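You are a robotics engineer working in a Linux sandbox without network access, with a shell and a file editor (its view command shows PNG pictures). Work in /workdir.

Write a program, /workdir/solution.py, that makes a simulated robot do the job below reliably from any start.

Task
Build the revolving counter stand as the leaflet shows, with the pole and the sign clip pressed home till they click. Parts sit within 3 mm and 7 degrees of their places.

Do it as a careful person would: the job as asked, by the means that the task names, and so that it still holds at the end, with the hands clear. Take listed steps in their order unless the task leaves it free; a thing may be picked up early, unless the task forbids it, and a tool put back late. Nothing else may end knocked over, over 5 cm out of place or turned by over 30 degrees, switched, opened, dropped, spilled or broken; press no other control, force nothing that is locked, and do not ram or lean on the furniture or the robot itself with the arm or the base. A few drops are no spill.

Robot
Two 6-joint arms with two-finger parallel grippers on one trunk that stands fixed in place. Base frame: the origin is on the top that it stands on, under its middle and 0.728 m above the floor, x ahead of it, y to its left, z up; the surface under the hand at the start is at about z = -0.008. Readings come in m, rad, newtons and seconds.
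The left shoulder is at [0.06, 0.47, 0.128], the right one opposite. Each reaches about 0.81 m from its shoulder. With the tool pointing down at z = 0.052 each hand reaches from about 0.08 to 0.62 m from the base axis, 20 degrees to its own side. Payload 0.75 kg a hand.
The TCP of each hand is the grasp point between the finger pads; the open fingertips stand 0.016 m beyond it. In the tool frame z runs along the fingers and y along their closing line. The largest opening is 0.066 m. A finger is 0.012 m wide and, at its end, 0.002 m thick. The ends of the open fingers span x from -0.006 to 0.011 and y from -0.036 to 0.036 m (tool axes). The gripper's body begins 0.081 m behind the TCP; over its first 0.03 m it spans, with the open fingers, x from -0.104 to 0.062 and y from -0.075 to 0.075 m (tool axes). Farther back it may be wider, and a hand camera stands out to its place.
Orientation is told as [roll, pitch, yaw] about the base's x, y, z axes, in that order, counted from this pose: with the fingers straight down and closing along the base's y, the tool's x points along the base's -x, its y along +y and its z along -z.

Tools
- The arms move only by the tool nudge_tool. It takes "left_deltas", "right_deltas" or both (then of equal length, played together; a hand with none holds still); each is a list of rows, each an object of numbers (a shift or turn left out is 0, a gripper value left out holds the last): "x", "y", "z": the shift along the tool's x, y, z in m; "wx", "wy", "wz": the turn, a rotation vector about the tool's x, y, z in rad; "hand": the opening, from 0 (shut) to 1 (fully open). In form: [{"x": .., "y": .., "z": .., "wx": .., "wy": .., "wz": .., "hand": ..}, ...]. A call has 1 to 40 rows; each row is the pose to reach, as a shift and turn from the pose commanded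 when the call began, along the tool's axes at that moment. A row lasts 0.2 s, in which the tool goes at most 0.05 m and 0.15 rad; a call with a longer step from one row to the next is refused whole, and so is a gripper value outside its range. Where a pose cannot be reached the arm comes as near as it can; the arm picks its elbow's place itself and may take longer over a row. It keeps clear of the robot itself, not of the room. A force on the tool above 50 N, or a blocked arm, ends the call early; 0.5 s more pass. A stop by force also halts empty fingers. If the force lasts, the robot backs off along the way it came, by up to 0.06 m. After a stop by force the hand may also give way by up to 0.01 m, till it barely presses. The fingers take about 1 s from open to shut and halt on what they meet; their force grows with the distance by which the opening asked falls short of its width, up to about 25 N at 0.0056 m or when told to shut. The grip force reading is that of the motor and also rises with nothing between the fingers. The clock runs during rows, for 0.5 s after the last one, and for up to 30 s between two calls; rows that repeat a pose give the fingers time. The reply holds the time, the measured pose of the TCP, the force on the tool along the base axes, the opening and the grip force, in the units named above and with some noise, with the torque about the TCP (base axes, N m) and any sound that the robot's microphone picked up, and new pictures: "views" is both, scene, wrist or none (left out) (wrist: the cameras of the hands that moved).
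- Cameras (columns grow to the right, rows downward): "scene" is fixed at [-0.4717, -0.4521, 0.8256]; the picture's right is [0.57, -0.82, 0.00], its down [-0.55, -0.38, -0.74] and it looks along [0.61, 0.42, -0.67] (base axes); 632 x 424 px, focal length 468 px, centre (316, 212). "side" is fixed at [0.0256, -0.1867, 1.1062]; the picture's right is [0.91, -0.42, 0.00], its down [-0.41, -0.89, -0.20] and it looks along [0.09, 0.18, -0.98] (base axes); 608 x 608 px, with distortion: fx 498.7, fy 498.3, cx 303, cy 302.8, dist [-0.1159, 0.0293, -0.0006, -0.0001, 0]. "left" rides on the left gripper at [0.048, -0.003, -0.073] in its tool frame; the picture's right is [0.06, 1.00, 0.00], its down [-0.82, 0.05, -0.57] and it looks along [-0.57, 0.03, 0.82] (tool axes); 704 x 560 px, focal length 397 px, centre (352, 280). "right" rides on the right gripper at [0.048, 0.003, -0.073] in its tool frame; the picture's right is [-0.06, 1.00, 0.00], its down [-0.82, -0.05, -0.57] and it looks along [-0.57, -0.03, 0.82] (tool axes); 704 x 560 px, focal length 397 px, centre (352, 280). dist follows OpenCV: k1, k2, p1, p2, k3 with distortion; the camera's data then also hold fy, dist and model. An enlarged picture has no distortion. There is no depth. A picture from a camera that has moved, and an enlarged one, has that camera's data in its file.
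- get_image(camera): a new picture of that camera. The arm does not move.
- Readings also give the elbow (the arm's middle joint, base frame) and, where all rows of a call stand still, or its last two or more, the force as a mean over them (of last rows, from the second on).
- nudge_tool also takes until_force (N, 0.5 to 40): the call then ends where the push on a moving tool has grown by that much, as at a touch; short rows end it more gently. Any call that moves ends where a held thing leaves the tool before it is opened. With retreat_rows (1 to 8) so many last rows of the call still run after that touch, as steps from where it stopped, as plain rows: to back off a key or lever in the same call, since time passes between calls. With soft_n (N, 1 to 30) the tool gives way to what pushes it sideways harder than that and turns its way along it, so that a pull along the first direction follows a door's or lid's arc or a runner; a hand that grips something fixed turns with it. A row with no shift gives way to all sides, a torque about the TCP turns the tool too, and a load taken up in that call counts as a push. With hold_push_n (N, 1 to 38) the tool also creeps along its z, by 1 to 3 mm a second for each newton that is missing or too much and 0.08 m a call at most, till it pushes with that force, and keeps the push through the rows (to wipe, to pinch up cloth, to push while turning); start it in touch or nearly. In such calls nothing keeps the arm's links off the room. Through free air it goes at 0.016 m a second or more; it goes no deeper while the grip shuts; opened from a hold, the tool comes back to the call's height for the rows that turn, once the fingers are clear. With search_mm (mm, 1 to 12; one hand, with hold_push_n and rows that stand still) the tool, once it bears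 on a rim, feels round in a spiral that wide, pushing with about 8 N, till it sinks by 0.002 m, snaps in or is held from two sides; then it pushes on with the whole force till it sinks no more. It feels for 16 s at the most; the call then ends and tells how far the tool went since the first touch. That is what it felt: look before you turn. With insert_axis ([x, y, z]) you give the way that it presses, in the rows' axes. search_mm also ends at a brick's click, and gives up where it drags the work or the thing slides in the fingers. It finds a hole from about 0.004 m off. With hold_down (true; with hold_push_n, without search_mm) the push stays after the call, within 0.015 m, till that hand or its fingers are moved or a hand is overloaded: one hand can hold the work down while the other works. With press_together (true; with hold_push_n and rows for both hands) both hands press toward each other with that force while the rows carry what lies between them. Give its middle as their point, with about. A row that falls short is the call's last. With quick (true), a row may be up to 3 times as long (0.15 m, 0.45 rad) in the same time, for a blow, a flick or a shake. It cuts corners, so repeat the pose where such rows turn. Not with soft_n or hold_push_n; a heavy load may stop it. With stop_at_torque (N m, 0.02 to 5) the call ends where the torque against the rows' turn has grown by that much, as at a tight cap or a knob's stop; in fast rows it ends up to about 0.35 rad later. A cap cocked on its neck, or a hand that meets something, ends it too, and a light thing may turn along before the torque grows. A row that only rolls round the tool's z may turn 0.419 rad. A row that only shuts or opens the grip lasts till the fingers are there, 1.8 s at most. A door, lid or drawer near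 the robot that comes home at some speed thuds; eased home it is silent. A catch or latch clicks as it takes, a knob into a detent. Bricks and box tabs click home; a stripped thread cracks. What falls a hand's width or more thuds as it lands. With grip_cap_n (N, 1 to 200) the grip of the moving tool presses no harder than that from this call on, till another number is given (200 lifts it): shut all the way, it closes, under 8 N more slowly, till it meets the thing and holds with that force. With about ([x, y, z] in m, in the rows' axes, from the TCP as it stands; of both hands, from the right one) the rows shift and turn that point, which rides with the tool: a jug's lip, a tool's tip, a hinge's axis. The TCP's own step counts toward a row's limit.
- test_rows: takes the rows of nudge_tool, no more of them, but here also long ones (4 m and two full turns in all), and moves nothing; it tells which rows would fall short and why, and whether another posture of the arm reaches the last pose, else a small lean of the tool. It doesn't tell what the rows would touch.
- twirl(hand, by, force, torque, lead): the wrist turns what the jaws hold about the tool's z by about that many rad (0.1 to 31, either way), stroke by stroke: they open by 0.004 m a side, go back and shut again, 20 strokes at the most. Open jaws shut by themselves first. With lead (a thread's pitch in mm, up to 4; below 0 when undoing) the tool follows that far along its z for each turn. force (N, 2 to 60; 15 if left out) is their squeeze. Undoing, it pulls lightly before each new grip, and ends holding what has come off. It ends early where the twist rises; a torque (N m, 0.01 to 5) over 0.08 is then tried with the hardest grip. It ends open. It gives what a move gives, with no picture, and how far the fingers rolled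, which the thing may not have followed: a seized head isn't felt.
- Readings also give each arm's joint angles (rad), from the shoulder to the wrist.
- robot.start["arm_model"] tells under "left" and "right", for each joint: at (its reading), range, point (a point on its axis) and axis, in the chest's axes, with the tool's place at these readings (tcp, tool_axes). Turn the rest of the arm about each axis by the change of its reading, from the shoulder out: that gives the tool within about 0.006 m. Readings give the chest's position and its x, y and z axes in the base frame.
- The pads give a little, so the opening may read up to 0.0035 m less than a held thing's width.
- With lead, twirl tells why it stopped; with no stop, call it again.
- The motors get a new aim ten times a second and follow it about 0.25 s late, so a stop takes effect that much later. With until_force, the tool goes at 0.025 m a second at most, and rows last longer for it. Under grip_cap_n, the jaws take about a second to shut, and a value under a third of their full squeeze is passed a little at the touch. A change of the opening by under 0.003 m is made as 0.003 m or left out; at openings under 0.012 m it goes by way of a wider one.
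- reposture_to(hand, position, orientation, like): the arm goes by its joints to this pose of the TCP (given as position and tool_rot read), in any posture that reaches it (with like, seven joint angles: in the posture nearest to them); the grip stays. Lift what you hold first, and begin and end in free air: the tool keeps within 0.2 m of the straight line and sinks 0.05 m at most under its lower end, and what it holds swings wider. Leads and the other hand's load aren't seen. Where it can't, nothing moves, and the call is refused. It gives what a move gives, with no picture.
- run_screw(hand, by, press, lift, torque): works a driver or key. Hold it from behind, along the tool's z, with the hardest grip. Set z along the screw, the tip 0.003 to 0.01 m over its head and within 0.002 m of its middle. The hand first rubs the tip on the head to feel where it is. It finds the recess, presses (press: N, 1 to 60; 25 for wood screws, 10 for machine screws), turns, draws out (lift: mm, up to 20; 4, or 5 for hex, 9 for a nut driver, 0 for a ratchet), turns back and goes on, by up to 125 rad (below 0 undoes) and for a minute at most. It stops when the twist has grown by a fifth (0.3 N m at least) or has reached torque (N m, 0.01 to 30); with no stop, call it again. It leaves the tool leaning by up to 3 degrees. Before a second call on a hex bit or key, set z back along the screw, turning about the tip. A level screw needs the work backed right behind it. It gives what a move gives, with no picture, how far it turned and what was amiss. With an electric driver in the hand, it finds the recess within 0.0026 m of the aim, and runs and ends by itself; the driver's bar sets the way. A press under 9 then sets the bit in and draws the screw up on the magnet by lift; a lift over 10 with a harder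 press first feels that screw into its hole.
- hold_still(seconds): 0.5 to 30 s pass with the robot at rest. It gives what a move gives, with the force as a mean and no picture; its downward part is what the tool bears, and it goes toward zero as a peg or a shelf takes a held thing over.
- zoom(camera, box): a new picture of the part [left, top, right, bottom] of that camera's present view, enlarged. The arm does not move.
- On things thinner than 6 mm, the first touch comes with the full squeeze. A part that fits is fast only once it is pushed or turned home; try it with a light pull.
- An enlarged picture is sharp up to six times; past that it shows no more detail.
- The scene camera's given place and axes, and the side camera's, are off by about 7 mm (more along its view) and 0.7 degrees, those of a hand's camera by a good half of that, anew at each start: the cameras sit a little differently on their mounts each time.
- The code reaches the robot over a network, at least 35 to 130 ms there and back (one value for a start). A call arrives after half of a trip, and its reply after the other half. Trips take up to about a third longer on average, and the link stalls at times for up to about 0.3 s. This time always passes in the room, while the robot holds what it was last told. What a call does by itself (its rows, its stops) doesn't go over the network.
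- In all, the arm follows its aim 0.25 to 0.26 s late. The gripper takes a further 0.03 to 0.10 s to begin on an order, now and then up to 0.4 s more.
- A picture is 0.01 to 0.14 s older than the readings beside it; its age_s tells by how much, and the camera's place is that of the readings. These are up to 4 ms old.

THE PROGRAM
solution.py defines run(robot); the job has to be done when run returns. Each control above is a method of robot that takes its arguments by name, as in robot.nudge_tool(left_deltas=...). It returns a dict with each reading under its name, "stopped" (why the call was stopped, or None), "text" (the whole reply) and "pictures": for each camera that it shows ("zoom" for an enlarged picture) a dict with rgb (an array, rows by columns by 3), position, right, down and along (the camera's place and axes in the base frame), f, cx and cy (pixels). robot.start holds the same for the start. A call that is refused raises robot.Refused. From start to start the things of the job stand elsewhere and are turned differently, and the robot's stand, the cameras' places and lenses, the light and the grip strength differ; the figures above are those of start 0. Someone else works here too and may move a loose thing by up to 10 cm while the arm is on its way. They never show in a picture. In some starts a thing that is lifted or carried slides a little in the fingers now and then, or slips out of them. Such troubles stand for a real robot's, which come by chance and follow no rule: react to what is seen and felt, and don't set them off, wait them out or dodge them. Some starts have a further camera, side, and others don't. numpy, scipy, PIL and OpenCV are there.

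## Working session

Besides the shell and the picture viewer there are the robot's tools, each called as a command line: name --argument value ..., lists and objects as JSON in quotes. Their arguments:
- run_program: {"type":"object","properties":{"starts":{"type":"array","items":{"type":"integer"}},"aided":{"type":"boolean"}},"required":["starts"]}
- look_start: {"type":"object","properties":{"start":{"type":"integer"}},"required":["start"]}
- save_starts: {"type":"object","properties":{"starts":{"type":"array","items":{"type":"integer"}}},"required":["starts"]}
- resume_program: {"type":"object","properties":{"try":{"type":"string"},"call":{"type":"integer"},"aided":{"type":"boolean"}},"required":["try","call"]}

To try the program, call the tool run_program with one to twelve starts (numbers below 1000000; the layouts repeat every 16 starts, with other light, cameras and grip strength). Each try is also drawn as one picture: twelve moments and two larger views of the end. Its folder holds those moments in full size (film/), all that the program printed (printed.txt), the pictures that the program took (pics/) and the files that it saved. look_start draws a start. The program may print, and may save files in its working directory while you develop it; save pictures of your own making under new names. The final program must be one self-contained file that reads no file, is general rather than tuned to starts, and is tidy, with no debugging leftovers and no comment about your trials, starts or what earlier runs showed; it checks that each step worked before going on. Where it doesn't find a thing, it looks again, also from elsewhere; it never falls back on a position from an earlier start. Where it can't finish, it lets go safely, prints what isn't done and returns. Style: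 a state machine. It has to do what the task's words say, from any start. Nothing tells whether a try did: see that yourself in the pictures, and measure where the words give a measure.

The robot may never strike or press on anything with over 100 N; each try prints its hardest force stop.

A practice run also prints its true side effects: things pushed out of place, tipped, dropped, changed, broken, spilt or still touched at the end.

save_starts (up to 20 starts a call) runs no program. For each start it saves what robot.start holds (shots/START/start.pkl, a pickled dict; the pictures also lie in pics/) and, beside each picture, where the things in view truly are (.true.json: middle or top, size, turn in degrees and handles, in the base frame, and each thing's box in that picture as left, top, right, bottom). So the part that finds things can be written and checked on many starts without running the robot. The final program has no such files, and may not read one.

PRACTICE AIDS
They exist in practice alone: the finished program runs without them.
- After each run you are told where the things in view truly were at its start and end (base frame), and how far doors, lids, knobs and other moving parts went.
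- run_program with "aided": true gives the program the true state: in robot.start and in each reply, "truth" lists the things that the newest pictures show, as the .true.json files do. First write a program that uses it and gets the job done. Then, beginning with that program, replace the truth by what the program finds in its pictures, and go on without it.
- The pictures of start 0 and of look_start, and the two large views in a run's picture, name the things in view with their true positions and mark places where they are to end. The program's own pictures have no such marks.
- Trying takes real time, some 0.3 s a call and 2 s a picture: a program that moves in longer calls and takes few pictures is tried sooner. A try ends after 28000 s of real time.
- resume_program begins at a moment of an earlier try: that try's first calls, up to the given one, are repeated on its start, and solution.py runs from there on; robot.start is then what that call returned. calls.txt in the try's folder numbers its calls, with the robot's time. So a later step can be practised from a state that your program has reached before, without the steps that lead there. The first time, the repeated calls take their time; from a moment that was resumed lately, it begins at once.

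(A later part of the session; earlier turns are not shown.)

```bash
cd /workdir/dev; cat src/s65_scene.py src/s68_grips.py
```

```text
# ---------------------------------------------------------------- the scene: looking, finding, obstacles

ORIGIN = np.eye(4)
MAST = [bar((0.005, 0, 0.05), (-0.22, 0, 0.8), 0.027), lump(ORIGIN, (0, 0, 0.06), (0.02, 0.02, 0.03), 0.018),
        lump(ORIGIN, (0, 0, 0.01), (0.025, 0.025, 0.012), 0.028), lump(ORIGIN, (0, 0, 0.04), (0.01, 0.01, 0), 0.04)]
ARM_BASE = (((-0.05, 0, -0.13), (0.16, 0.105, 0.004), 0.002), ((-0.04, 0, -0.105), (0.08, 0.04, 0.012), 0.028),
            ((0, 0, -0.104), (0.035, 0.035, 0.02), 0.072), ((0, 0, -0.02), (0, 0, 0), 0.048))
UNSEEN_HEIGHT = 0.285
LEAFLET_WIDTH, LEAFLET_LENGTH, LEAFLET_LEAN = 0.42, 0.297, 26 * DEG


def rest(height, lean=0.0, wobble=(0.1, 0.1)):
    """A way to rest: the pose over the table, and by how many degrees it may lean about the two level axes."""
    return frame(rot(EY * lean * DEG), EZ * height * MM), wobble


RESTS = {FOOT: [rest(0)], BLOCK: [rest(0)], RING: [rest(0)], HUB: [rest(0)], CLIP: [rest(0)],
         HOOK: [rest(25, 3, (0.7, 1))], CARD: [rest(5, 0, (2.5, 0.2))]}
HOLDERS = {HOOK: ((-19, -24, -25), (19, 24, -0.5)), CARD: ((-64, -14, -5), (64, 14, 12))}


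class Scene:
    """The arms, the cameras and the things, as far as they are known."""

    def __init__(self, link):
        self.belief = Belief()
        self.arms = [Arm(link, side, self.belief) for side in ("left", "right")]
        self.table = Node(self.belief, None, None, upright((0, 0, -0.005)), spread((0, 0, 6), 0))
        self.things, self.holders, self.leaflet, self.paper = [], {}, [], []
        for arm in self.arms:
            self.sight_fingers(arm, arm.camera.lens)

    def known(self):
        return [thing for thing in self.things if not any(node.lost for node in thing.lineage())]

    def of(self, kind):
        return [thing for thing in self.known() if thing.kind is kind]

    def other(self, arm):
        return self.arms[arm is self.arms[0]]

    # obstacles

    def space(self, arm, opening, skip=(), sink=0.0):
        """What the arm, with what it holds, must keep clear of; it may come nearer to the table by sink."""
        obstacles, scale = MAST + self.leaflet, self.belief.scale
        for each in self.arms:
            obstacles += [lump(upright(each.chain.shoulder), *part) for part in ARM_BASE]
        other = self.other(arm)
        _, elbow, wrist, _ = other.chain.links(other.posture)
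        obstacles += [bar(other.chain.shoulder, elbow, 0.05), bar(elbow, wrist, 0.045),
                      lump(other.pose, (0, 0, -0.16), (0, 0, 0.04), 0.045),
                      lump(other.pose, (-0.021, 0, -0.105), (0.07, 0.06, 0.012), 0.016),
                      lump(other.pose, (0, 0, -0.036), (0.008, other.opening / 2 + 0.012, 0.04), 0.014)]
        for thing in self.things:
            if thing not in skip and thing.parent is not arm and not thing.lost:
                obstacles += [lump(thing.pose, centre * scale, half * scale, radius)
                              for centre, half, radius in thing.kind.bulk]
        for owner, pose in self.holders.items():
            if owner not in skip:
                low, high = np.array(HOLDERS[owner.kind]) * MM * scale
                obstacles.append(lump(pose, (low + high) / 2, (high - low) / 2, 0.0))
        balls = hand_balls(opening)
        if arm.held:
            balls = np.vstack([balls, load_balls(arm.held.kind, arm.held.local, scale)])
        return Space(arm.chain, balls, obstacles, self.table.pose[2, 3] - sink if self.leaflet else UNSEEN_HEIGHT)

    def hands(self, camera):
        """The grippers as solids in the camera's frame."""
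        return [solid for arm in self.arms
                for solid in moved_solids(finger_shape(arm.opening).screens, inv(camera.pose) @ arm.pose)]

    def screens(self, camera, pose, kind, thing=None):
        """The solids that may hide a thing at this pose in the camera's frame."""
        scale, back, solids = self.belief.scale, inv(camera.pose), self.hands(camera)
        spot = apply(pose, kind.mark * scale)
        for other in self.known():
            centre = apply(back @ other.pose, other.kind.mark * scale)
            nearest = spot * np.clip(centre @ spot / (spot @ spot), 0, 1)
            if other is not thing and np.linalg.norm(centre - nearest) < 0.6 * (kind.size + other.kind.size):
                solids += [(normals, offsets + 0.7 * MM)
                           for normals, offsets in moved_solids(other.kind.shape.solids, back @ other.pose, scale)]
        holders = [(back @ place, *HOLDERS[owner.kind]) for owner, place in self.holders.items()]
        if thing is None and kind in HOLDERS and (camera.pose @ pose)[2, 2] > 0.9:
            holders.append((pose, *HOLDERS[kind]))
        for place, low, high in holders:
            holder = Shape()
            holder.block(low, high)
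            solids += moved_solids(holder.solids, place, scale)
        return solids

    # looking at what is known

    def sight_fingers(self, arm, view):
        guess, slope = self.belief.expected(arm, arm.camera, 1.0)
        cov = slope @ self.belief.cov @ slope.T + spread(0.3, 0.1)
        fit = locate(view, finger_shape(arm.opening), guess, 1.0, cov)
        if fit.share > 0.6:
            self.belief.update(arm, arm.camera, fit)

    def sight(self, camera, view, thing, stirs=(0, 1, 3), least=0.5, elsewhere=()):
        """Fit a thing where it is expected; tells whether it was seen.

        It is also tried so many times its slack from there, and at other poses on its parent, which count only
        where they fit clearly better.
        """
        belief, scale, expected = self.belief, self.belief.scale, thing.local
        best = None
        for local, stir in [(expected, stir) for stir in stirs] + [(local, 3) for local in elsewhere]:
            thing.local = local
            guess, slope = belief.expected(thing, camera, scale)
            stirring = thing.lineage() if local is expected else [thing]
            cov = slope @ belief.cov @ slope.T + spread(0.3, 0.2)
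            cov += sum(slope[:, node.slot] @ node.slack @ slope[:, node.slot].T for node in stirring) * stir ** 2
            fit = locate(view, thing.kind.shape, guess, scale, cov, self.screens(camera, guess, thing.kind, thing))
            merit = fit.share - 0.03 * stir - 0.06 * (local is not expected)
            if fit.count >= 20 and merit > (best[0] + 0.02 if best else least):
                best = merit, fit, local, stir
            if best and best[1].share > 0.8:
                break
        thing.local, before = expected, belief.cov.copy()
        if not best:
            return False
        _, fit, thing.local, stir = best
        if thing.local is not expected:
            thing.loosen(5)
        if belief.surprise(thing, camera, fit) > 3:
            for node in thing.lineage():
                node.loosen(max(stir, stirs[-1] / 3))
        if belief.surprise(thing, camera, fit) > 3 and fit.share > 0.7:
            camera.parent.loosen(4)
            thing.loosen(2 * stirs[-1])
        if belief.surprise(thing, camera, fit) > 4.5:
            thing.local, belief.cov = expected, before
            return False
        self.learn(camera, thing, fit)
        return True

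    def learn(self, camera, thing, fit):
        self.belief.update(thing, camera, fit)
        for owner in self.known():
            if owner.kind in HOLDERS and owner.parent is self.table and owner.local[2, 2] > 0.9:
                self.holders[owner] = upright(owner.pose[:3, 3], heading(owner.pose[:3, 0]))

    def look(self, camera, things, **options):
        """Take one picture of the things; returns those that were seen in it."""
        view = camera.picture()
        return [thing for thing in things if self.sight(camera, view, thing, **options)]

    # finding what is not known

    def patches(self, camera, view):
        """Maps of the picture: what lies open on the table near the hand, bare table, and the fit of each paint."""
        pixels = np.stack(np.meshgrid(*(np.arange(2, size, 4) for size in view.size)), -1)
        rays, eye = view.ray(pixels).reshape(-1, 3), camera.pose
        rays *= np.minimum((self.table.pose[2, 3] - eye[2, 3]) / np.minimum(rays @ eye[2, :3], -1e-6), 2)[:, None]
        spots = apply(eye, rays)
        clear = ~hidden(rays, np.zeros(3), self.hands(camera))
        near = clear & (spots[:, 0] > -0.14) & (np.linalg.norm(rays, axis=1) < 0.62)
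        middle = clear & (np.abs(spots[:, 0] - 0.16) < 0.18) & (np.abs(spots[:, 1]) < 0.36)
        clear, near, middle = (cv2.resize(mask.reshape(pixels.shape[:2]).astype(np.uint8), tuple(view.size),
                                          interpolation=cv2.INTER_NEAREST) > 0 for mask in (clear, near, middle))
        level = np.log(view.smooth + 8)
        hue = level[..., [0, 2]] - level[..., 1:2]
        green = middle & (hue.max(2) < 0.03) & (np.abs(hue.mean(2) + 0.22) < 0.16) & (level[..., 1] > 4.2)
        hue -= np.median(hue[green], 0) if green.any() else -0.2
        bare = (np.linalg.norm(hue, axis=2) < 0.07) & clear
        sums = cv2.GaussianBlur(np.dstack([level[::4, ::4, 1], np.ones(bare[::4, ::4].shape)]) * bare[::4, ::4, None],
                                (0, 0), 9)
        shine = level[..., 1] - cv2.resize((sums[..., 0] + 5e-4) / (sums[..., 1] + 1e-4), tuple(view.size))
        paints = colour_fit(view.smooth)
        grey = ramp(hue.mean(2), 0.04, 0.1) * ramp(-np.abs(hue - 0.18).max(2), -0.3, -0.22)
        paints[..., WHITE] = grey * ramp(shine + hue.mean(2), 0.1, 0.35)
        paints[..., DARK] = grey * ramp(-shine, 0.05, 0.45)
        paints[..., PLAIN] = grey * ramp(shine, -0.5, -0.2)
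        return clear, near, bare, paints

    def guesses(self, eye, view, kind, pixels):
        """The poses, best first, in which the kind's edges fit a patch of its colour."""
        scale, ranked = self.belief.scale, []
        ray = eye[:3, :3] @ view.ray(pixels.mean(0))
        shrink = maps = None
        for lie, wobble in RESTS[kind]:
            period = kind.period if abs(lie[2, 2]) > 0.9 else 2 * np.pi
            for yaw in np.arange(0, period + 1e-6, 12 * DEG if kind.size > 0.08 else 18 * DEG):
                pose = upright(self.table.pose[:3, 3], yaw) @ frame(lie[:3, :3], lie[:3, 3] * scale)
                mark = apply(pose, kind.mark * scale)
                depth = (mark[2] - eye[2, 3]) / min(ray[2], -1e-6)
                span = kind.size * scale / depth * view.focal
                if not 0.25 * span < np.ptp(pixels, axis=0).max() < 2.2 * span:
                    continue
                pose = shifted(pose, eye[:3, 3] + ray * depth - mark)
                trace = Trace(view, kind.shape, inv(eye) @ pose, scale)
                if len(trace.index) < 20:
                    continue
                if maps is None:
                    shrink = max(1.0, span / 36)
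                    maps = edge_maps(view, shrink)
                shifts = np.stack(np.meshgrid(np.arange(-7, 8), np.arange(-7, 8)), -1).reshape(-1, 1, 2) * shrink
                chosen = np.unique(np.linspace(0, len(trace.index) - 1, 100).astype(int))
                scores = overlay_score(trace, chosen, trace.pixels[chosen] + shifts, maps, shrink)
                moved = eye[:3, :3] @ view.ray(pixels.mean(0) + shifts[np.argmax(scores), 0])
                pose = shifted(pose, moved * depth * ray[2] / moved[2] - ray * depth)
                ranked.append((scores.max(), pose, wobble))
        return sorted(ranked, key=lambda entry: -entry[0])

    def overlap(self, view, kind, fit, patch, bare):
        """How much of a patch the fitted shape spans, times how little bare table shows where the shape should be."""
        outline = Trace(view, kind.shape, fit.pose, fit.scale).pixels
        hull = cv2.convexHull(outline.round().astype(np.int32))
        span = cv2.polylines(cv2.fillConvexPoly(np.zeros(patch.shape, np.uint8), hull, 1), [hull], True, 1, 5) > 0
        pixels = np.argwhere(span)[::1 + span.sum() // 2000, ::-1]
        inside = pixels[hidden(view.ray(pixels), np.zeros(3), moved_solids(kind.shape.solids, fit.pose, fit.scale))]
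        return span[patch].mean() * (1 - bare[inside[:, 1], inside[:, 0]].sum() / (len(inside) + 1))

    def detect(self, camera, view, maps, kind):
        """Look for things of a kind that rest on the table; returns (fit, pose, wobble), best first."""
        eye, found = camera.pose, []
        clear, near, bare, paints = maps
        brink = cv2.erode(np.uint8(clear), np.ones((5, 5), np.uint8), borderValue=0) == 0
        for strictness in (0.3, 0.7):
            mask = np.uint8((paints[..., kind.paint] > strictness) & clear)
            _, labels, stats, _ = cv2.connectedComponentsWithStats(mask)
            for label in 1 + np.flatnonzero(stats[1:, 4] > 60):
                patch = labels == label
                if near[patch].mean() < 0.9 or brink[patch].mean() > 0.01:
                    continue
                if any(entry[1][patch].mean() > 0.5 for entry in found):
                    continue
                for score, pose, wobble in self.guesses(eye, view, kind, np.argwhere(patch)[:, ::-1])[:2]:
                    if score < 0.25 or self.crowded(pose, kind):
                        continue
                    guess = inv(eye) @ pose
                    cov = turned_spread(spread(40 * kind.size, (3, 3, 6)), eye[:3, :3].T)
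                    cov[:3, :3] += np.outer(guess[:3, 3], guess[:3, 3]) * (self.belief.cov[0, 0] + 0.02 ** 2)
                    fit = locate(view, kind.shape, guess, self.belief.scale, cov, self.screens(camera, guess, kind))
                    if fit.share > (0.8 if kind is HOOK else 0.7) and fit.count > 0.55 * fit.unhidden:
                        merit = fit.share * self.overlap(view, kind, fit, patch, bare)
                        if merit > 0.55:
                            found.append((merit, patch, fit, pose, wobble))
        return [entry[2:] for entry in sorted(found, key=lambda entry: -entry[0])]

    def resting(self, pose, kind, wobble):
        """The attachment of a thing that rests on the table at about this pose."""
        turns = kind.period > 0 or abs(pose[2, 2]) < 0.9
        lift = 3 if kind is BLOCK else 1.5 if max(wobble) > 0.1 else 0.15
        axes = rot(EZ * heading(pose[:3, 0]))
        return (self.table, inv(self.table.pose) @ pose,
                turned_spread(spread((50, 50, lift), (*wobble, 10 * turns)), axes),
                turned_spread(spread((2, 2, 0.1 * lift), (wobble[0] / 3, wobble[1] / 3, 3 * turns)), axes))

    def crowded(self, pose, kind):
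        offsets = [apply(thing.pose, thing.kind.mark) - apply(pose, kind.mark) for thing in self.known()]
        return any(np.linalg.norm(offset * [1, 1, 0.4]) < 0.028 for offset in offsets)

    def admit(self, camera, kind, fit, attachment):
        """Take a find for a thing that was lost, or else for a new one."""
        thing = next((each for each in self.things if each.kind is kind and each.lost), None)
        if not thing:
            thing = Node(self.belief, kind, *attachment)
            self.things.append(thing)
        thing.attach(*attachment)
        thing.lost = self.belief.surprise(thing, camera, fit) > 4.5
        if not thing.lost:
            self.learn(camera, thing, fit)

    def take_stock(self, camera, counts):
        """Sight all that is known in a wide picture, and add what is still missing of the counts per kind."""
        view = camera.picture()
        for thing in sorted(self.known(), key=lambda each: -each.kind.size):
            if thing.parent is self.table and np.linalg.norm(gap(thing.pose, camera.pose)[:3]) < 0.58:
                self.sight(camera, view, thing, (0.5,), 0.6)
        maps = self.patches(camera, view)
        for kind, count in counts.items():
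            for fit, pose, wobble in self.detect(camera, view, maps, kind) if len(self.of(kind)) < count else []:
                if len(self.of(kind)) < count and not self.crowded(pose, kind):
                    self.admit(camera, kind, fit, self.resting(pose, kind, wobble))
        if self.of(BLOCK) and not any(thing.kind is POLE for thing in self.things):
            self.things.append(Node(self.belief, POLE, self.of(BLOCK)[0], upright(EZ * 5 * MM),
                                    spread((1, 1, 3), (0.7, 0.7, 0)), spread(0.5, (0.3, 0.3, 0))))
        if not self.leaflet:
            clear, _, bare, paints = maps
            self.paper.append((view, inv(camera.pose), clear * (paints[..., PLAIN] - bare)))

    def place_leaflet(self):
        """Find the leaning board of the leaflet: paper just inside its edges, bare table just outside."""
        along, up = np.linspace(-0.47, 0.47, 16), np.linspace(0.05, 0.6, 6)
        rim = np.array([(u, 0, 0, 1) for u in along] + [(s / 2, v, -s, 0) for s in (-1, 1) for v in up])
        random = np.random.default_rng(3)
        tries = random.uniform([0.2, -0.55, -0.7, 1], [0.6, 0.2, 0.7, 1], (12000, 4))
        for band in (0.025, 0.018, 0.012, 0.008, 0.005):
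            scores = np.zeros(len(tries))
            for side in (1, -1):
                across = rim[:, 0] * LEAFLET_WIDTH * tries[:, 3:] + side * band * rim[:, 2]
                rise = rim[:, 1] * LEAFLET_LENGTH + side * band * rim[:, 3]
                back = np.where(rise > 0, rise * np.sin(LEAFLET_LEAN), rise)
                cos, sin = np.cos(tries[:, 2:3]), np.sin(tries[:, 2:3])
                height = self.table.pose[2, 3] + np.maximum(rise, 0) * np.cos(LEAFLET_LEAN)
                points = np.stack(np.broadcast_arrays(tries[:, :1] + back * cos - across * sin,
                                                      tries[:, 1:2] + back * sin + across * cos, height), -1)
                for view, camera, paper in self.paper:
                    pixels = view.project(apply(camera, points))
                    columns, rows = np.moveaxis(np.clip(pixels, 0, view.size - 1).astype(int), -1, 0)
                    scores += side * np.sum(paper[rows, columns] * view.holds(pixels), 1)
            best = tries[np.argsort(-scores)[:40]]
            tries = np.repeat(best, 60, 0) + random.standard_normal((2400, 4)) * band * [0.5, 1, 3, 2]
            tries[:, 3] = np.clip(tries[:, 3], 0.9, 1.1)
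        x, y, yaw, size = best[:10].mean(0)
        board = upright((x, y, self.table.pose[2, 3]), yaw) @ frame(rot(EY * LEAFLET_LEAN))
        half = np.array([0.1, LEAFLET_WIDTH * size / 2 + 0.01, LEAFLET_LENGTH * size / 2 + 0.005])
        self.leaflet = [lump(board, half * [1, 0, 1], half, 0.004)]


# ---------------------------------------------------------------- how each part is held and where it goes

FINGERTIP = np.array([3.4, 0, 16]) * MM


class Method:
    """How a part is handled; lengths in millimetres at nominal size, angles in degrees.

    point, bite: the point of the part that is gripped, and how far the fingertips reach past it
    azimuth, tilts: the fingers' lean in the part's frame, up to its symmetry
    width, gap: the width that is gripped, and the room that the open fingers leave on each side
    hover: where the hand first looks at the part from, as a shift in the tool's axes
    base, seat: the kind that takes the part, and the part's place on it
    tip, travel: the point that goes in first, and its way from the mouth to the seat
    shift, turn: how exactly the part has to be lined up over the mouth, in its own axes
    probe: the steps in which the mouth is felt for
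    play: how far the part may lie from its seat once it is let go, as a shift and a turn
    """

    def __init__(self, point, bite, azimuth, tilts, width, gap, hover, base, seat, tip, travel, shift, turn, probe,
                 play, clicks=False):
        self.point, self.hover, self.seat, self.tip, self.probe = np.array([point, hover, seat, tip, (*probe, 0)]) * MM
        self.bite, self.width, self.gap, self.travel = np.array([bite, width, gap, travel]) * MM
        self.azimuth, self.tilts = azimuth * DEG, np.array(tilts) * DEG
        self.base, self.shift, self.turn, self.clicks = base, np.array(shift), np.array(turn), clicks
        self.play = spread(*play)

    def grip(self, scale, turn, tilt):
        """The tool's pose in the part's frame."""
        axes = tool_axes(self.azimuth, tilt)
        return upright((0, 0, 0), turn) @ frame(axes, self.point * scale - axes @ (FINGERTIP - EZ * self.bite))


METHODS = {
    POLE: Method(point=(0, 0, SHOULDER + 11), bite=6, azimuth=0, tilts=(3, 10, 18, 26), width=14, gap=20,
                 hover=(45, 0, -35),
                 base=FOOT, seat=(0, 0, BOSS_TOP - SPIGOT), tip=(0, 0, 0), travel=SPIGOT,
                 shift=(0.7, 0.7, 2), turn=(0.8, 0.8, 10), probe=(1.8, 1.8),
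                 play=((0.3, 0.3, 0.7), (0.3, 0.3, 0)), clicks=True),
    RING: Method(point=(0, 0, 8), bite=4.5, azimuth=0, tilts=(22, 12, 32, 2, 40), width=32, gap=9, hover=(0, 0, -45),
                 base=POLE, seat=(0, 0, SHOULDER), tip=(0, 0, 0), travel=POLE_TOP - SHOULDER,
                 shift=(0.8, 0.8, 2), turn=(1, 1, 10), probe=(1.5, 1.5), play=((0.3, 0.3, 1), (0.7, 0.7, 0))),
    HUB: Method(point=(-21.5, 0, 16), bite=6, azimuth=0, tilts=(22, 14, 30, 6, 38), width=20.8, gap=8, hover=(0, 0, -50),
                base=POLE, seat=(0, 0, SHOULDER + RING_HEIGHT), tip=(0, 0, 0),
                travel=POLE_TOP - SHOULDER - RING_HEIGHT,
                shift=(0.8, 0.8, 2), turn=(0.7, 0.7, 5), probe=(1.5, 1.5), play=((0.3, 0.3, 1), (0.7, 0.7, 3))),
    HOOK: Method(point=(0.5, 0, 10), bite=5, azimuth=180, tilts=(32, 40, 48, 24, 55), width=18, gap=7, hover=(0, 0, -45),
                 base=HUB, seat=(POCKET, 0, HUB_HEIGHT), tip=(0, 0, -TANG), travel=TANG,
                 shift=(0.5, 0.5, 1.2), turn=(1, 1, 1.2), probe=(0.8, 0.8), play=((0.3, 0.3, 1), (1.5, 1.5, 1))),
    CLIP: Method(point=(0, 0, 28.5), bite=5, azimuth=0, tilts=(40, 48, 32, 55, 24, 60), width=11, gap=9, hover=(0, 0, -45),
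                 base=POLE, seat=(0, 0, POLE_TOP - CLIP_BORE), tip=(0, 0, 0), travel=CLIP_BORE,
                 shift=(0.8, 0.8, 2), turn=(0.8, 0.8, 2), probe=(1.6, 1.6),
                 play=((0.3, 0.3, 1), (0.7, 0.7, 2)), clicks=True),
    CARD: Method(point=(-40, 0, 35), bite=8, azimuth=0, tilts=(55, 48, 62, 40), width=2.5, gap=12, hover=(0, 0, -45),
                 base=CLIP, seat=(0, 0, SLOT_FLOOR), tip=(0, 0, 0), travel=CLIP_TOP - SLOT_FLOOR,
                 shift=(0.6, 0.35, 1.2), turn=(1, 1, 0.6), probe=(0, 0.7), play=((2, 0.3, 1), (2, 0.7, 0.7))),
}
RIGHT_HANDED = (HOOK, CLIP, CARD)


def symmetries(kind):
    period = kind.period or 15 * DEG
    return np.arange(0, 2 * np.pi - 0.01, period)
```

```bash
cd /workdir/dev; cat src/s70_job.py
```

```text
# ---------------------------------------------------------------- the job

COUNTS = {FOOT: 1, BLOCK: 1, RING: 1, HUB: 1, HOOK: 4, CLIP: 1, CARD: 1}
STEPS = (POLE, RING, HUB, HOOK, HOOK, HOOK, HOOK, CLIP, CARD)
OVERVIEWS = ((0.21, 75, 0, -14), (0.27, 80, 0, 0), (0.29, 55, -55, 0), (0.30, 60, 85, 0), (0.33, 75, 0, 16))
FURTHER_VIEWS = ((0.23, 95, 0, -24), (0.23, 45, 0, -24), (0.34, 90, -40, -8), (0.36, 62, 0, -14), (0.26, 30, 40, -5),
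                 (0.36, 75, 60, -10), (0.40, 72, -70, 0))
ROUGH = gauge(np.eye(3), 1.2, 1.5)
PATIENCE = 10
DETOUR = 50.0


def cheapest(options):
    return min(options, key=lambda option: option[0])


class Job:
    """The state machine: each state is a method that does one thing, checks it and returns the next state."""

    def __init__(self, robot):
        self.link = Link(robot)
        self.scene, self.random = Scene(self.link), np.random.default_rng(2)
        self.fitted, self.views, self.tried, self.setbacks, self.searches = [], [], [], 0, 0
        self.arm = self.part = self.method = self.grip = self.base = self.seat = None
        self.origin = self.clear = self.offset = self.cameras = None

    def run(self):
        state = self.rise
        while state:
            try:
                state = state()
            except (Setback, np.linalg.LinAlgError) as setback:
                print("Setback:", setback)
                self.setbacks += 1
                state = (self.recover if self.setbacks < PATIENCE else
                         self.give_up if self.setbacks < PATIENCE + 3 else None)
        undone = [kind.name for kind in STEPS[len(self.fitted):]]
        print("Not fitted: " + ", ".join(undone) if undone else "The stand is built.")

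    @property
    def scale(self):
        return self.scene.belief.scale

    # moving about

    def go(self, arm, tool, opening=None):
        space = self.scene.space(arm, max(arm.opening, opening or 0))
        arm.travel(space.route(arm.posture, arm.reach([tool])[0], self.random), opening)

    def overview(self, arm, radius, bearing, swing, tilt):
        """A tool pose high over the table; the angles count in degrees toward the robot's middle."""
        inward = -np.sign(arm.chain.shoulder[1]) * DEG
        position = arm.chain.shoulder * [1, 1, 0] + radius * flat(bearing * inward) + EZ * (UNSEEN_HEIGHT + 0.055)
        return frame(tool_axes((bearing + swing) * inward, tilt * DEG), position)

    def park(self, arm):
        tool = self.overview(arm, 0.2, 50, 0, 0)
        if np.abs(gap(tool, arm.pose) * [4, 4, 4, 1, 1, 1]).max() > 0.15:
            self.go(arm, tool, None if arm.held else FULL_OPENING)

    def hovering(self, tool):
        """Where the hand looks from before it goes to a grip, and where it withdraws to."""
        return shifted(tool, tool[:3, :3] @ self.method.hover + EZ * 0.012)

    def opening(self):
        return min(self.method.width * self.scale + 2 * self.method.gap, FULL_OPENING)

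    # planning

    def awkwardness(self, arm, space, poses, margin=0.0):
        """A cost of going through tool poses; endless where one is out of reach or too near to something."""
        postures = arm.chain.solve_path(poses)
        slack = min(map(arm.chain.slack, postures)) if postures else -1
        clearance = space.clearance(postures).min() - margin if slack > 0.02 else -1
        if clearance < 0:
            return np.inf
        return 0.3 * (postures[0][3] ** 2 + postures[0][5] ** 2) + 0.25 / slack + 0.01 / (clearance + 0.003)

    def choose_grip(self, arm):
        """The cost of the least awkward grip, from picking up to putting in, and its tool pose in the part's frame."""
        part, method = self.part, self.method
        skip = part.lineage() + (self.fitted if part.parent is self.base else [])
        space, options = self.scene.space(arm, self.opening(), skip, 0.015), []
        for rank, tilt in enumerate(method.tilts):
            placing = min(self.choose_seat(arm, inv(method.grip(self.scale, 0, tilt)))[0], DETOUR)
            for turn in symmetries(part.kind):
                grip = method.grip(self.scale, turn, tilt)
                tool = part.pose @ grip
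                failures = sum(np.allclose(grip[:3, :3], other[:3, :3], atol=0.1) for other in self.tried)
                picking = self.awkwardness(arm, space, [self.hovering(tool), tool])
                options.append((0.5 * rank + failures + picking + placing, grip))
        return cheapest(options)

    def facing(self, arm):
        """The heading from the stand to an arm."""
        return heading(arm.chain.shoulder - self.base.pose[:3, 3])

    def hooks(self):
        return [thing for thing in self.fitted if thing.kind is HOOK]

    def free_pockets(self):
        taken = [heading(hook.local[:3, 0]) for hook in self.hooks()]
        return [turn for turn in symmetries(HUB) if all(abs(wrap(turn - other)) > 0.7 for other in taken)]

    def hub_turn(self):
        """The least turn of the hub that makes a free pocket face the arm; forward where that is as good."""
        yaw = heading(self.base.pose[:3, 0])
        return min((wrap(self.facing(self.arm) - yaw - turn) for turn in self.free_pockets()),
                   key=lambda angle: abs(angle - 0.5))

    def choose_seat(self, arm, local):
        """The cost and pose of the best seat for the part as it is held; hub and clip are lined up for what follows."""
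        scene, kind, base = self.scene, self.part.kind, self.base.pose
        yaw = heading(base[:3, 0])
        if kind is HOOK:
            turns = self.free_pockets()
        elif kind is HUB:
            turns = symmetries(kind) + self.facing(scene.arms[1]) - yaw
        elif kind is CLIP:
            turns = symmetries(HUB) + heading(scene.of(HUB)[0].pose[:3, 0]) - yaw
        else:
            turns = symmetries(kind)
        space, options = scene.space(arm, self.opening(), self.base.lineage() + self.fitted + [self.part]), []
        for turn in turns:
            seat = upright((0, 0, 0), turn) @ upright(self.method.seat * self.scale)
            tool = base @ seat @ inv(local)
            path = [shifted(tool, EZ * (self.travel() + 0.03)), tool, self.hovering(tool)]
            options.append((self.awkwardness(arm, space, path), seat))
        return cheapest(options)

    def pushing(self, hook, tilt):
        """Tool poses in which the shut fingers come down behind a fitted hook, push the hub round by it and rise."""
        angle, start, radius = self.hub_turn(), heading(hook.pose[:3, 0]), 0.075 * self.scale
        behind, axes = np.sign(angle) / radius, tool_axes(self.facing(self.arm) + np.pi, tilt)
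        bearings = np.linspace(start - 0.024 * behind, start + angle - 0.01 * behind, 3 + int(abs(angle) / 0.11))
        path = [(bearings[0], 0.06)] + [(bearing, 0) for bearing in bearings]
        path += [(bearings[-1] - 0.008 * behind, back) for back in (0.003, 0.02, 0.04, 0.06)]
        centre = apply(self.base.pose, EZ * HUB_HEIGHT * MM * self.scale) - axes @ FINGERTIP
        return [frame(axes, centre + radius * flat(bearing) - back * axes[:, 2]) for bearing, back in path]

    def stand_by(self):
        """Bring the free hand to where its camera sees the held part and its seat from the side."""
        arm, target = self.scene.other(self.arm), self.mouth() + EZ * 0.015
        space, options = self.scene.space(arm, FULL_OPENING), []
        for bearing in np.arange(0, 360, 12) * DEG:
            aside = abs(flat(bearing) @ self.arm.pose[:3, 1])
            for slope, distance in product(np.array([20, 35, 50]) * DEG, (0.21, 0.26, 0.32) if aside > 0.55 else ()):
                axes = tool_axes(bearing, 65 * DEG - slope)
                eye = target - distance * (flat(bearing) * np.cos(slope) - EZ * np.sin(slope))
                tool = frame(axes, eye - axes @ arm.camera.local[:3, 3])
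                options.append((self.awkwardness(arm, space, [tool], 0.045) + 8 * distance + slope - 2 * aside, tool))
        cost, tool = cheapest(options)
        self.cameras = [self.arm.camera]
        if cost < np.inf:
            self.go(arm, tool, FULL_OPENING)
            self.cameras.insert(0, arm.camera)

    # the held part and its seat

    def tip(self):
        """Where the part's leading point is."""
        return apply(self.part.pose, self.method.tip * self.scale)

    def travel(self):
        return self.method.travel * self.scale

    def mouth(self):
        """Where the part's leading point enters its base."""
        return apply(self.base.pose @ self.seat, self.method.tip * self.scale + EZ * self.travel())

    def height(self):
        """How high the part's leading point stands over its place."""
        return (self.tip() - self.mouth()) @ self.base.pose[:3, 2] + self.travel()

    def aim(self, height):
        """The tool pose that holds the part so high over its seat, the part's tip on the tool, and the tolerances."""
        seat = self.base.pose @ self.seat
        return (seat @ upright(self.offset + EZ * height) @ inv(self.part.local),
                apply(self.part.local, self.method.tip * self.scale),
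                gauge(seat[:3, :3], self.method.shift, self.method.turn))

    def pivot(self):
        """The point between the fingers about which a held part can turn."""
        return FINGERTIP - EZ * self.method.bite

    def hold(self):
        """Take the part to ride with the tool, squared and centred by the fingers."""
        arm, part, pivot = self.arm, self.part, self.pivot()
        local = inv(arm.pose) @ part.pose
        normal = local[:3, :3] @ self.grip[:3, 1]
        if part.kind.period == 0:
            normal = unit(EY - local[:3, 2] * local[1, 2])
        local = frame(turn_onto(normal, EY), pivot) @ shifted(local, -pivot)
        local[1, 3] -= apply(local, apply(self.grip, pivot))[1]
        lever, free = local[:3, 3] - pivot, np.diag([1, 0, 1, 0, 1, 0])
        doubt = free @ carried_spread(self.scene.belief.doubt(part, arm), -lever) @ free
        part.attach(arm, local, carried_spread(doubt + spread((0.7, 0.2, 0.7), (0.4, 0.6, 0.5)), lever),
                    carried_spread(spread((1, 0.1, 1), (0.3, 2, 0.3)), lever))
        arm.held = part

    def sight_part(self, camera, view):
        """Look for the held part, also as it would lie had it slid or turned between the fingers."""
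        arm, part, pivot = self.arm, self.part, self.pivot()
        if part.kind is CARD and camera is arm.camera:
            return self.scene.sight(camera, view, part, stirs=(0,), least=0.4)
        down = -arm.pose[2, :3] * [1, 0, 1]
        slides, turns = ((range(-8, 72, 8), [0]) if part.kind is POLE else
                         ((0, 7, -7, 14), (0, 12, -12, 24, -24, 36, -36, 48, -48)))
        poses = [frame(rot(EY * turn * DEG), pivot + down * slide * MM) @ shifted(part.local, -pivot)
                 for slide, turn in product(slides, turns) if slide or turn]
        return self.scene.sight(camera, view, part, elsewhere=poses)

    def in_hand(self):
        camera = self.arm.camera
        return self.arm.opening > 0.25 * self.method.width and self.sight_part(camera, camera.picture())

    def mind_part(self):
        if not self.in_hand():
            raise Setback(f"the {self.part.kind.name} is not seen in the hand")

    def sight_stand(self, camera, view):
        """Sight the base and what else of the stand is near the mouth; tells whether the base was seen."""
        near = [thing for thing in self.fitted if thing.kind is not HOOK and thing is not self.base
                and np.linalg.norm(apply(thing.pose, thing.kind.mark) - self.mouth()) < 0.09]
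        for thing in near:
            self.scene.sight(camera, view, thing, stirs=(0,), least=0.65)
        return self.scene.sight(camera, view, self.base)

    def watch(self):
        """Look at the held part and at its base together, with each camera that stands by."""
        part, base = self.part, self.base
        part.loosen(0.1)
        for node in base.lineage():
            node.loosen(0.15)
        views = [(camera, camera.picture(self.mouth())) for camera in self.cameras]
        if not (sum(self.sight_stand(*view) for view in views)
                or any(self.scene.look(camera, [base], stirs=(1, 3, 8)) for camera in self.cameras)):
            base.lineage()[-1].lost = True
            raise Setback(f"the {base.kind.name} is not where it was")
        if not sum(self.sight_part(*view) for view in views):
            self.mind_part()

    def descend(self, height):
        """Lower the part in small steps that press lightly at most; tells whether it got down to the height."""
        stalls = 0
        while self.height() > height and stalls < 3:
            before = self.height()
            self.arm.nudge(*self.aim(max(before - 0.004, height - 0.0015)), push=2.5 * stalls, free=False)
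            stalls = stalls + 1 if before - self.height() < 0.0012 else 0
        return self.height() <= height

    def look_at_part(self):
        """Look at the part from near by, before it is gripped."""
        part = self.part
        if part not in self.scene.look(self.arm.camera, part.lineage()[::-1]):
            part.lost = True
            raise Setback(f"the {part.kind.name} is not where it was")

    # the states: looking over the table

    def rise(self):
        for arm in self.scene.arms:
            raised = arm.posture
            while arm.chain.pose(raised)[2, 3] < UNSEEN_HEIGHT + 0.055:
                raised[1] -= 0.02
            arm.travel([raised])
        self.views = [(arm, view) for arm in self.scene.arms[::-1] for view in OVERVIEWS]
        return self.scan

    def scan(self):
        scene = self.scene
        arm, view = self.views.pop(0)
        self.park(scene.other(arm))
        self.go(arm, self.overview(arm, *view), FULL_OPENING)
        scene.take_stock(arm.camera, COUNTS)
        if scene.leaflet and not self.missing():
            self.views = []
        return self.choose

    def missing(self):
        """The kind of thing that the next step needs and that is not found, if any."""
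        kind = STEPS[len(self.fitted)]
        if not self.scene.of(FOOT):
            return FOOT
        return None if any(thing not in self.fitted for thing in self.scene.of(kind)) else kind

    def find(self):
        scene, kind = self.scene, self.missing()
        self.searches += 1
        if self.searches > PATIENCE:
            print(f"The {kind.name} is not to be found.")
            return self.give_up
        arms = scene.arms[::-1] if kind in RIGHT_HANDED else scene.arms
        self.views = [(arm, view) for views in (OVERVIEWS, FURTHER_VIEWS) for arm in arms if not arm.held
                      for view in views]
        return self.scan

    def choose(self):
        scene = self.scene
        if len(self.fitted) == len(STEPS):
            return self.finish
        if self.views:
            return self.scan
        if not scene.leaflet:
            scene.place_leaflet()
        if self.missing():
            return self.find
        if self.arm and self.arm.held:
            self.park(scene.other(self.arm))
            return self.carry
        kind = STEPS[len(self.fitted)]
        self.method, self.base = METHODS[kind], scene.of(METHODS[kind].base)[0]
        self.part = max((thing for thing in scene.of(kind) if thing not in self.fitted),
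                        key=lambda each: (each.parent is self.base, each.pose[1, 3]))
        for self.arm in scene.arms[::-1] if kind in RIGHT_HANDED else scene.arms:
            self.park(scene.other(self.arm))
            cost, self.grip = self.choose_grip(self.arm)
            if cost < np.inf:
                askew = self.hooks() and kind is HOOK and abs(self.hub_turn()) > (10 if cost > DETOUR else 30) * DEG
                return self.turn_hub if askew and self.part.parent is not self.base else self.approach
        raise Setback(f"the {kind.name} is out of reach")

    # the states: fitting one part

    def turn_hub(self):
        """Push a fitted hook round with the shut fingers, till a free pocket faces the arm."""
        scene, arm, hub = self.scene, self.arm, self.base
        space = scene.space(arm, 0.0, self.hooks())
        _, hook, tilt = cheapest([(self.awkwardness(arm, space, self.pushing(hook, tilt)) + 2 * tilt, hook, tilt)
                                  for hook, tilt in product(self.hooks(), np.array([20, 32, 42, 52]) * DEG)])
        self.go(arm, self.pushing(hook, tilt)[0], 0.0)
        scene.look(arm.camera, [hub] + self.hooks())
        angle, path = self.hub_turn(), self.pushing(hook, tilt)
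        arm.glide(path[1])
        for stretch in (path[2:-4], path[-4:]):
            arm.follow(arm.reach(stretch, arm.posture))
        hub.local = stepped(hub.local, np.r_[0, 0, 0, EZ * angle])
        hub.loosen(2)
        view = arm.camera.picture()
        turns = [stepped(hub.local, np.r_[0, 0, 0, EZ * turn * DEG]) for turn in (20, -20, 40, -40)]
        if not (scene.sight(arm.camera, view, hub, elsewhere=turns) and scene.sight(arm.camera, view, hook)):
            raise Setback("the hub has not turned as it should")
        return self.choose

    def approach(self):
        self.tried.append(self.grip)
        self.go(self.arm, self.hovering(self.part.pose @ self.grip), self.opening())
        self.look_at_part()
        return self.grasp

    def grasp(self):
        arm, part = self.arm, self.part
        tool = part.pose @ self.grip
        arm.glide(shifted(tool, tool[:3, :3] @ unit(self.method.hover) * 0.018))
        self.look_at_part()
        tool = part.pose @ self.grip
        arm.glide(tool, 0.007)
        arm.settle(tool, FINGERTIP, ROUGH, 5)
        arm.fingers(0.0)
        if abs(arm.opening + 0.001 - self.method.width * self.scale) > min(0.003, 0.45 * self.method.width):
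            raise Setback(f"the fingers missed the {part.kind.name}")
        if part.parent is self.base:
            self.clear = self.mouth()[2] + 0.02
        else:
            self.clear, self.seat = self.tip()[2] + 0.05, None
            self.origin = part.parent, part.local, 4 * part.slack, part.slack
        self.hold()
        self.link.clicked = False
        return self.lift

    def lift(self):
        """Draw the part straight up till it is clear of what it stood in."""
        for _ in range(4):
            rise = self.clear - self.tip()[2]
            if rise < 0.008:
                return self.choose
            self.arm.glide(shifted(self.arm.pose, EZ * rise), 0.008)
            self.mind_part()
        raise Setback(f"the {self.part.kind.name} does not come free")

    def carry(self):
        arm = self.arm
        (cost, self.seat), self.offset = self.choose_seat(arm, self.part.local), np.zeros(3)
        if cost == np.inf:
            raise Setback(f"the place of the {self.part.kind.name} is out of reach")
        self.go(arm, self.aim(self.travel() + 0.028)[0])
        self.clear = self.mouth()[2] + 0.025
        self.mind_part()
        self.stand_by()
        self.watch()
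        arm.glide(self.aim(self.travel() + 0.008)[0], 0.007)
        return self.enter

    def enter(self):
        """Put the part's tip into the mouth; where it meets the rim, try a little aside, in a widening spiral."""
        arm, mouth = self.arm, self.travel()
        self.link.clicked = False
        for attempt in range(10):
            self.watch()
            self.offset = self.method.probe * np.sqrt(max(attempt - 1, 0)) * flat(1.6 + 2.4 * attempt + self.setbacks)
            arm.settle(*self.aim(mouth + 0.003))
            if self.descend(mouth - min(0.01, 0.5 * mouth)):
                return self.lower
            arm.nudge(*self.aim(mouth + 0.005))
        raise Setback(f"the {self.part.kind.name} does not go in")

    def lower(self):
        while self.height() > 0.025:
            before = self.height()
            self.arm.glide(self.aim(before - 0.014)[0], 0.005, free=False)
            if before - self.height() < 0.007:
                break
        self.descend(-0.003 if self.method.clicks else 0.0012)
        if self.link.clicked and self.method.clicks:
            return self.release
        self.mind_part()
        if self.height() > (0.01 if self.method.clicks else 0.004):
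            raise Setback(f"the {self.part.kind.name} is stuck on its way")
        return self.press if self.method.clicks else self.release

    def press(self):
        """Press ever harder till the part clicks."""
        for push in (8, 14, 20, 26, 32, 38, 44, 50):
            try:
                self.arm.nudge(*self.aim(self.height() - 0.002), push=push, free=False)
            except Setback as stop:
                print("While pressing,", stop)
            if self.link.clicked:
                return self.release
        raise Setback(f"the {self.part.kind.name} does not click")

    def release(self):
        arm, part = self.arm, self.part
        arm.send([arm.motors + arm.lag(arm.motors, np.zeros(6))])
        arm.fingers(self.opening())
        arm.held = None
        revolving = spread(0, (0, 0, 3 if part.kind is HUB else 0))
        part.attach(self.base, self.seat, self.method.play, self.method.play / 9 + revolving)
        for node in part.lineage()[1:]:
            node.loosen(0.5)
        arm.glide(self.hovering(arm.pose))
        return self.check

    def check(self):
        """See that the part sits in its place; a part that is not is gripped anew by the states that follow."""
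        scene, part, name = self.scene, self.part, self.part.kind.name
        higher = [shifted(self.seat, EZ * height) for height in np.arange(0.004, self.travel() + 0.003, 0.004)]
        seen = False
        for camera in self.cameras:
            view = camera.picture(self.mouth())
            self.sight_stand(camera, view)
            seen |= scene.sight(camera, view, part, elsewhere=() if seen else higher)
        if not (self.method.clicks and self.link.clicked):
            part.lost = not seen
            if not seen:
                raise Setback(f"the {name} is not seen in its place")
            if self.method.clicks:
                raise Setback(f"the {name} has not clicked")
            if np.abs(gap(part.local, self.seat)[:3]).max() > 0.0017 + 0.0003 * self.setbacks:
                raise Setback(f"the {name} does not sit right")
        self.fitted.append(part)
        self.tried, self.setbacks = [], 0
        return self.choose

    # the states: setbacks and the end

    def recover(self):
        """Find out what has become of the part, and get the hand clear."""
        scene, arm, part = self.scene, self.arm, self.part
        if not arm or self.views:
            return self.choose if self.views or scene.paper else self.rise
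        if arm.held:
            if self.method.clicks and self.link.clicked:
                return self.release
            if self.in_hand():
                return self.lift
            if self.seat is not None and np.linalg.norm((self.tip() - self.mouth())[:2]) < 0.012:
                return self.release
            where, arm.held = part.pose[:3, 3], None
            part.attach(*self.origin)
            part.lost = np.linalg.norm((part.pose[:3, 3] - where)[:2]) > 0.03
        if scene.space(arm, arm.opening).clearance(arm.posture) < 0.012 or arm.pose[2, 3] < 0.05:
            arm.fingers(max(arm.opening, self.opening()))
            arm.glide(self.hovering(arm.pose))
        return self.choose

    def give_up(self):
        """Put a held part back where it came from."""
        arm, part = self.arm, self.part
        if arm and arm.held:
            self.lift()
            (self.base, self.seat, _, _), self.offset = self.origin, np.zeros(3)
            self.go(arm, self.aim(0.045)[0])
            arm.settle(*self.aim(0.035))
            self.descend(-0.002)
            self.release()
        return self.finish

    def finish(self):
        for arm in self.scene.arms:
            self.park(arm)


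def run(robot):
    Job(robot).run()
```

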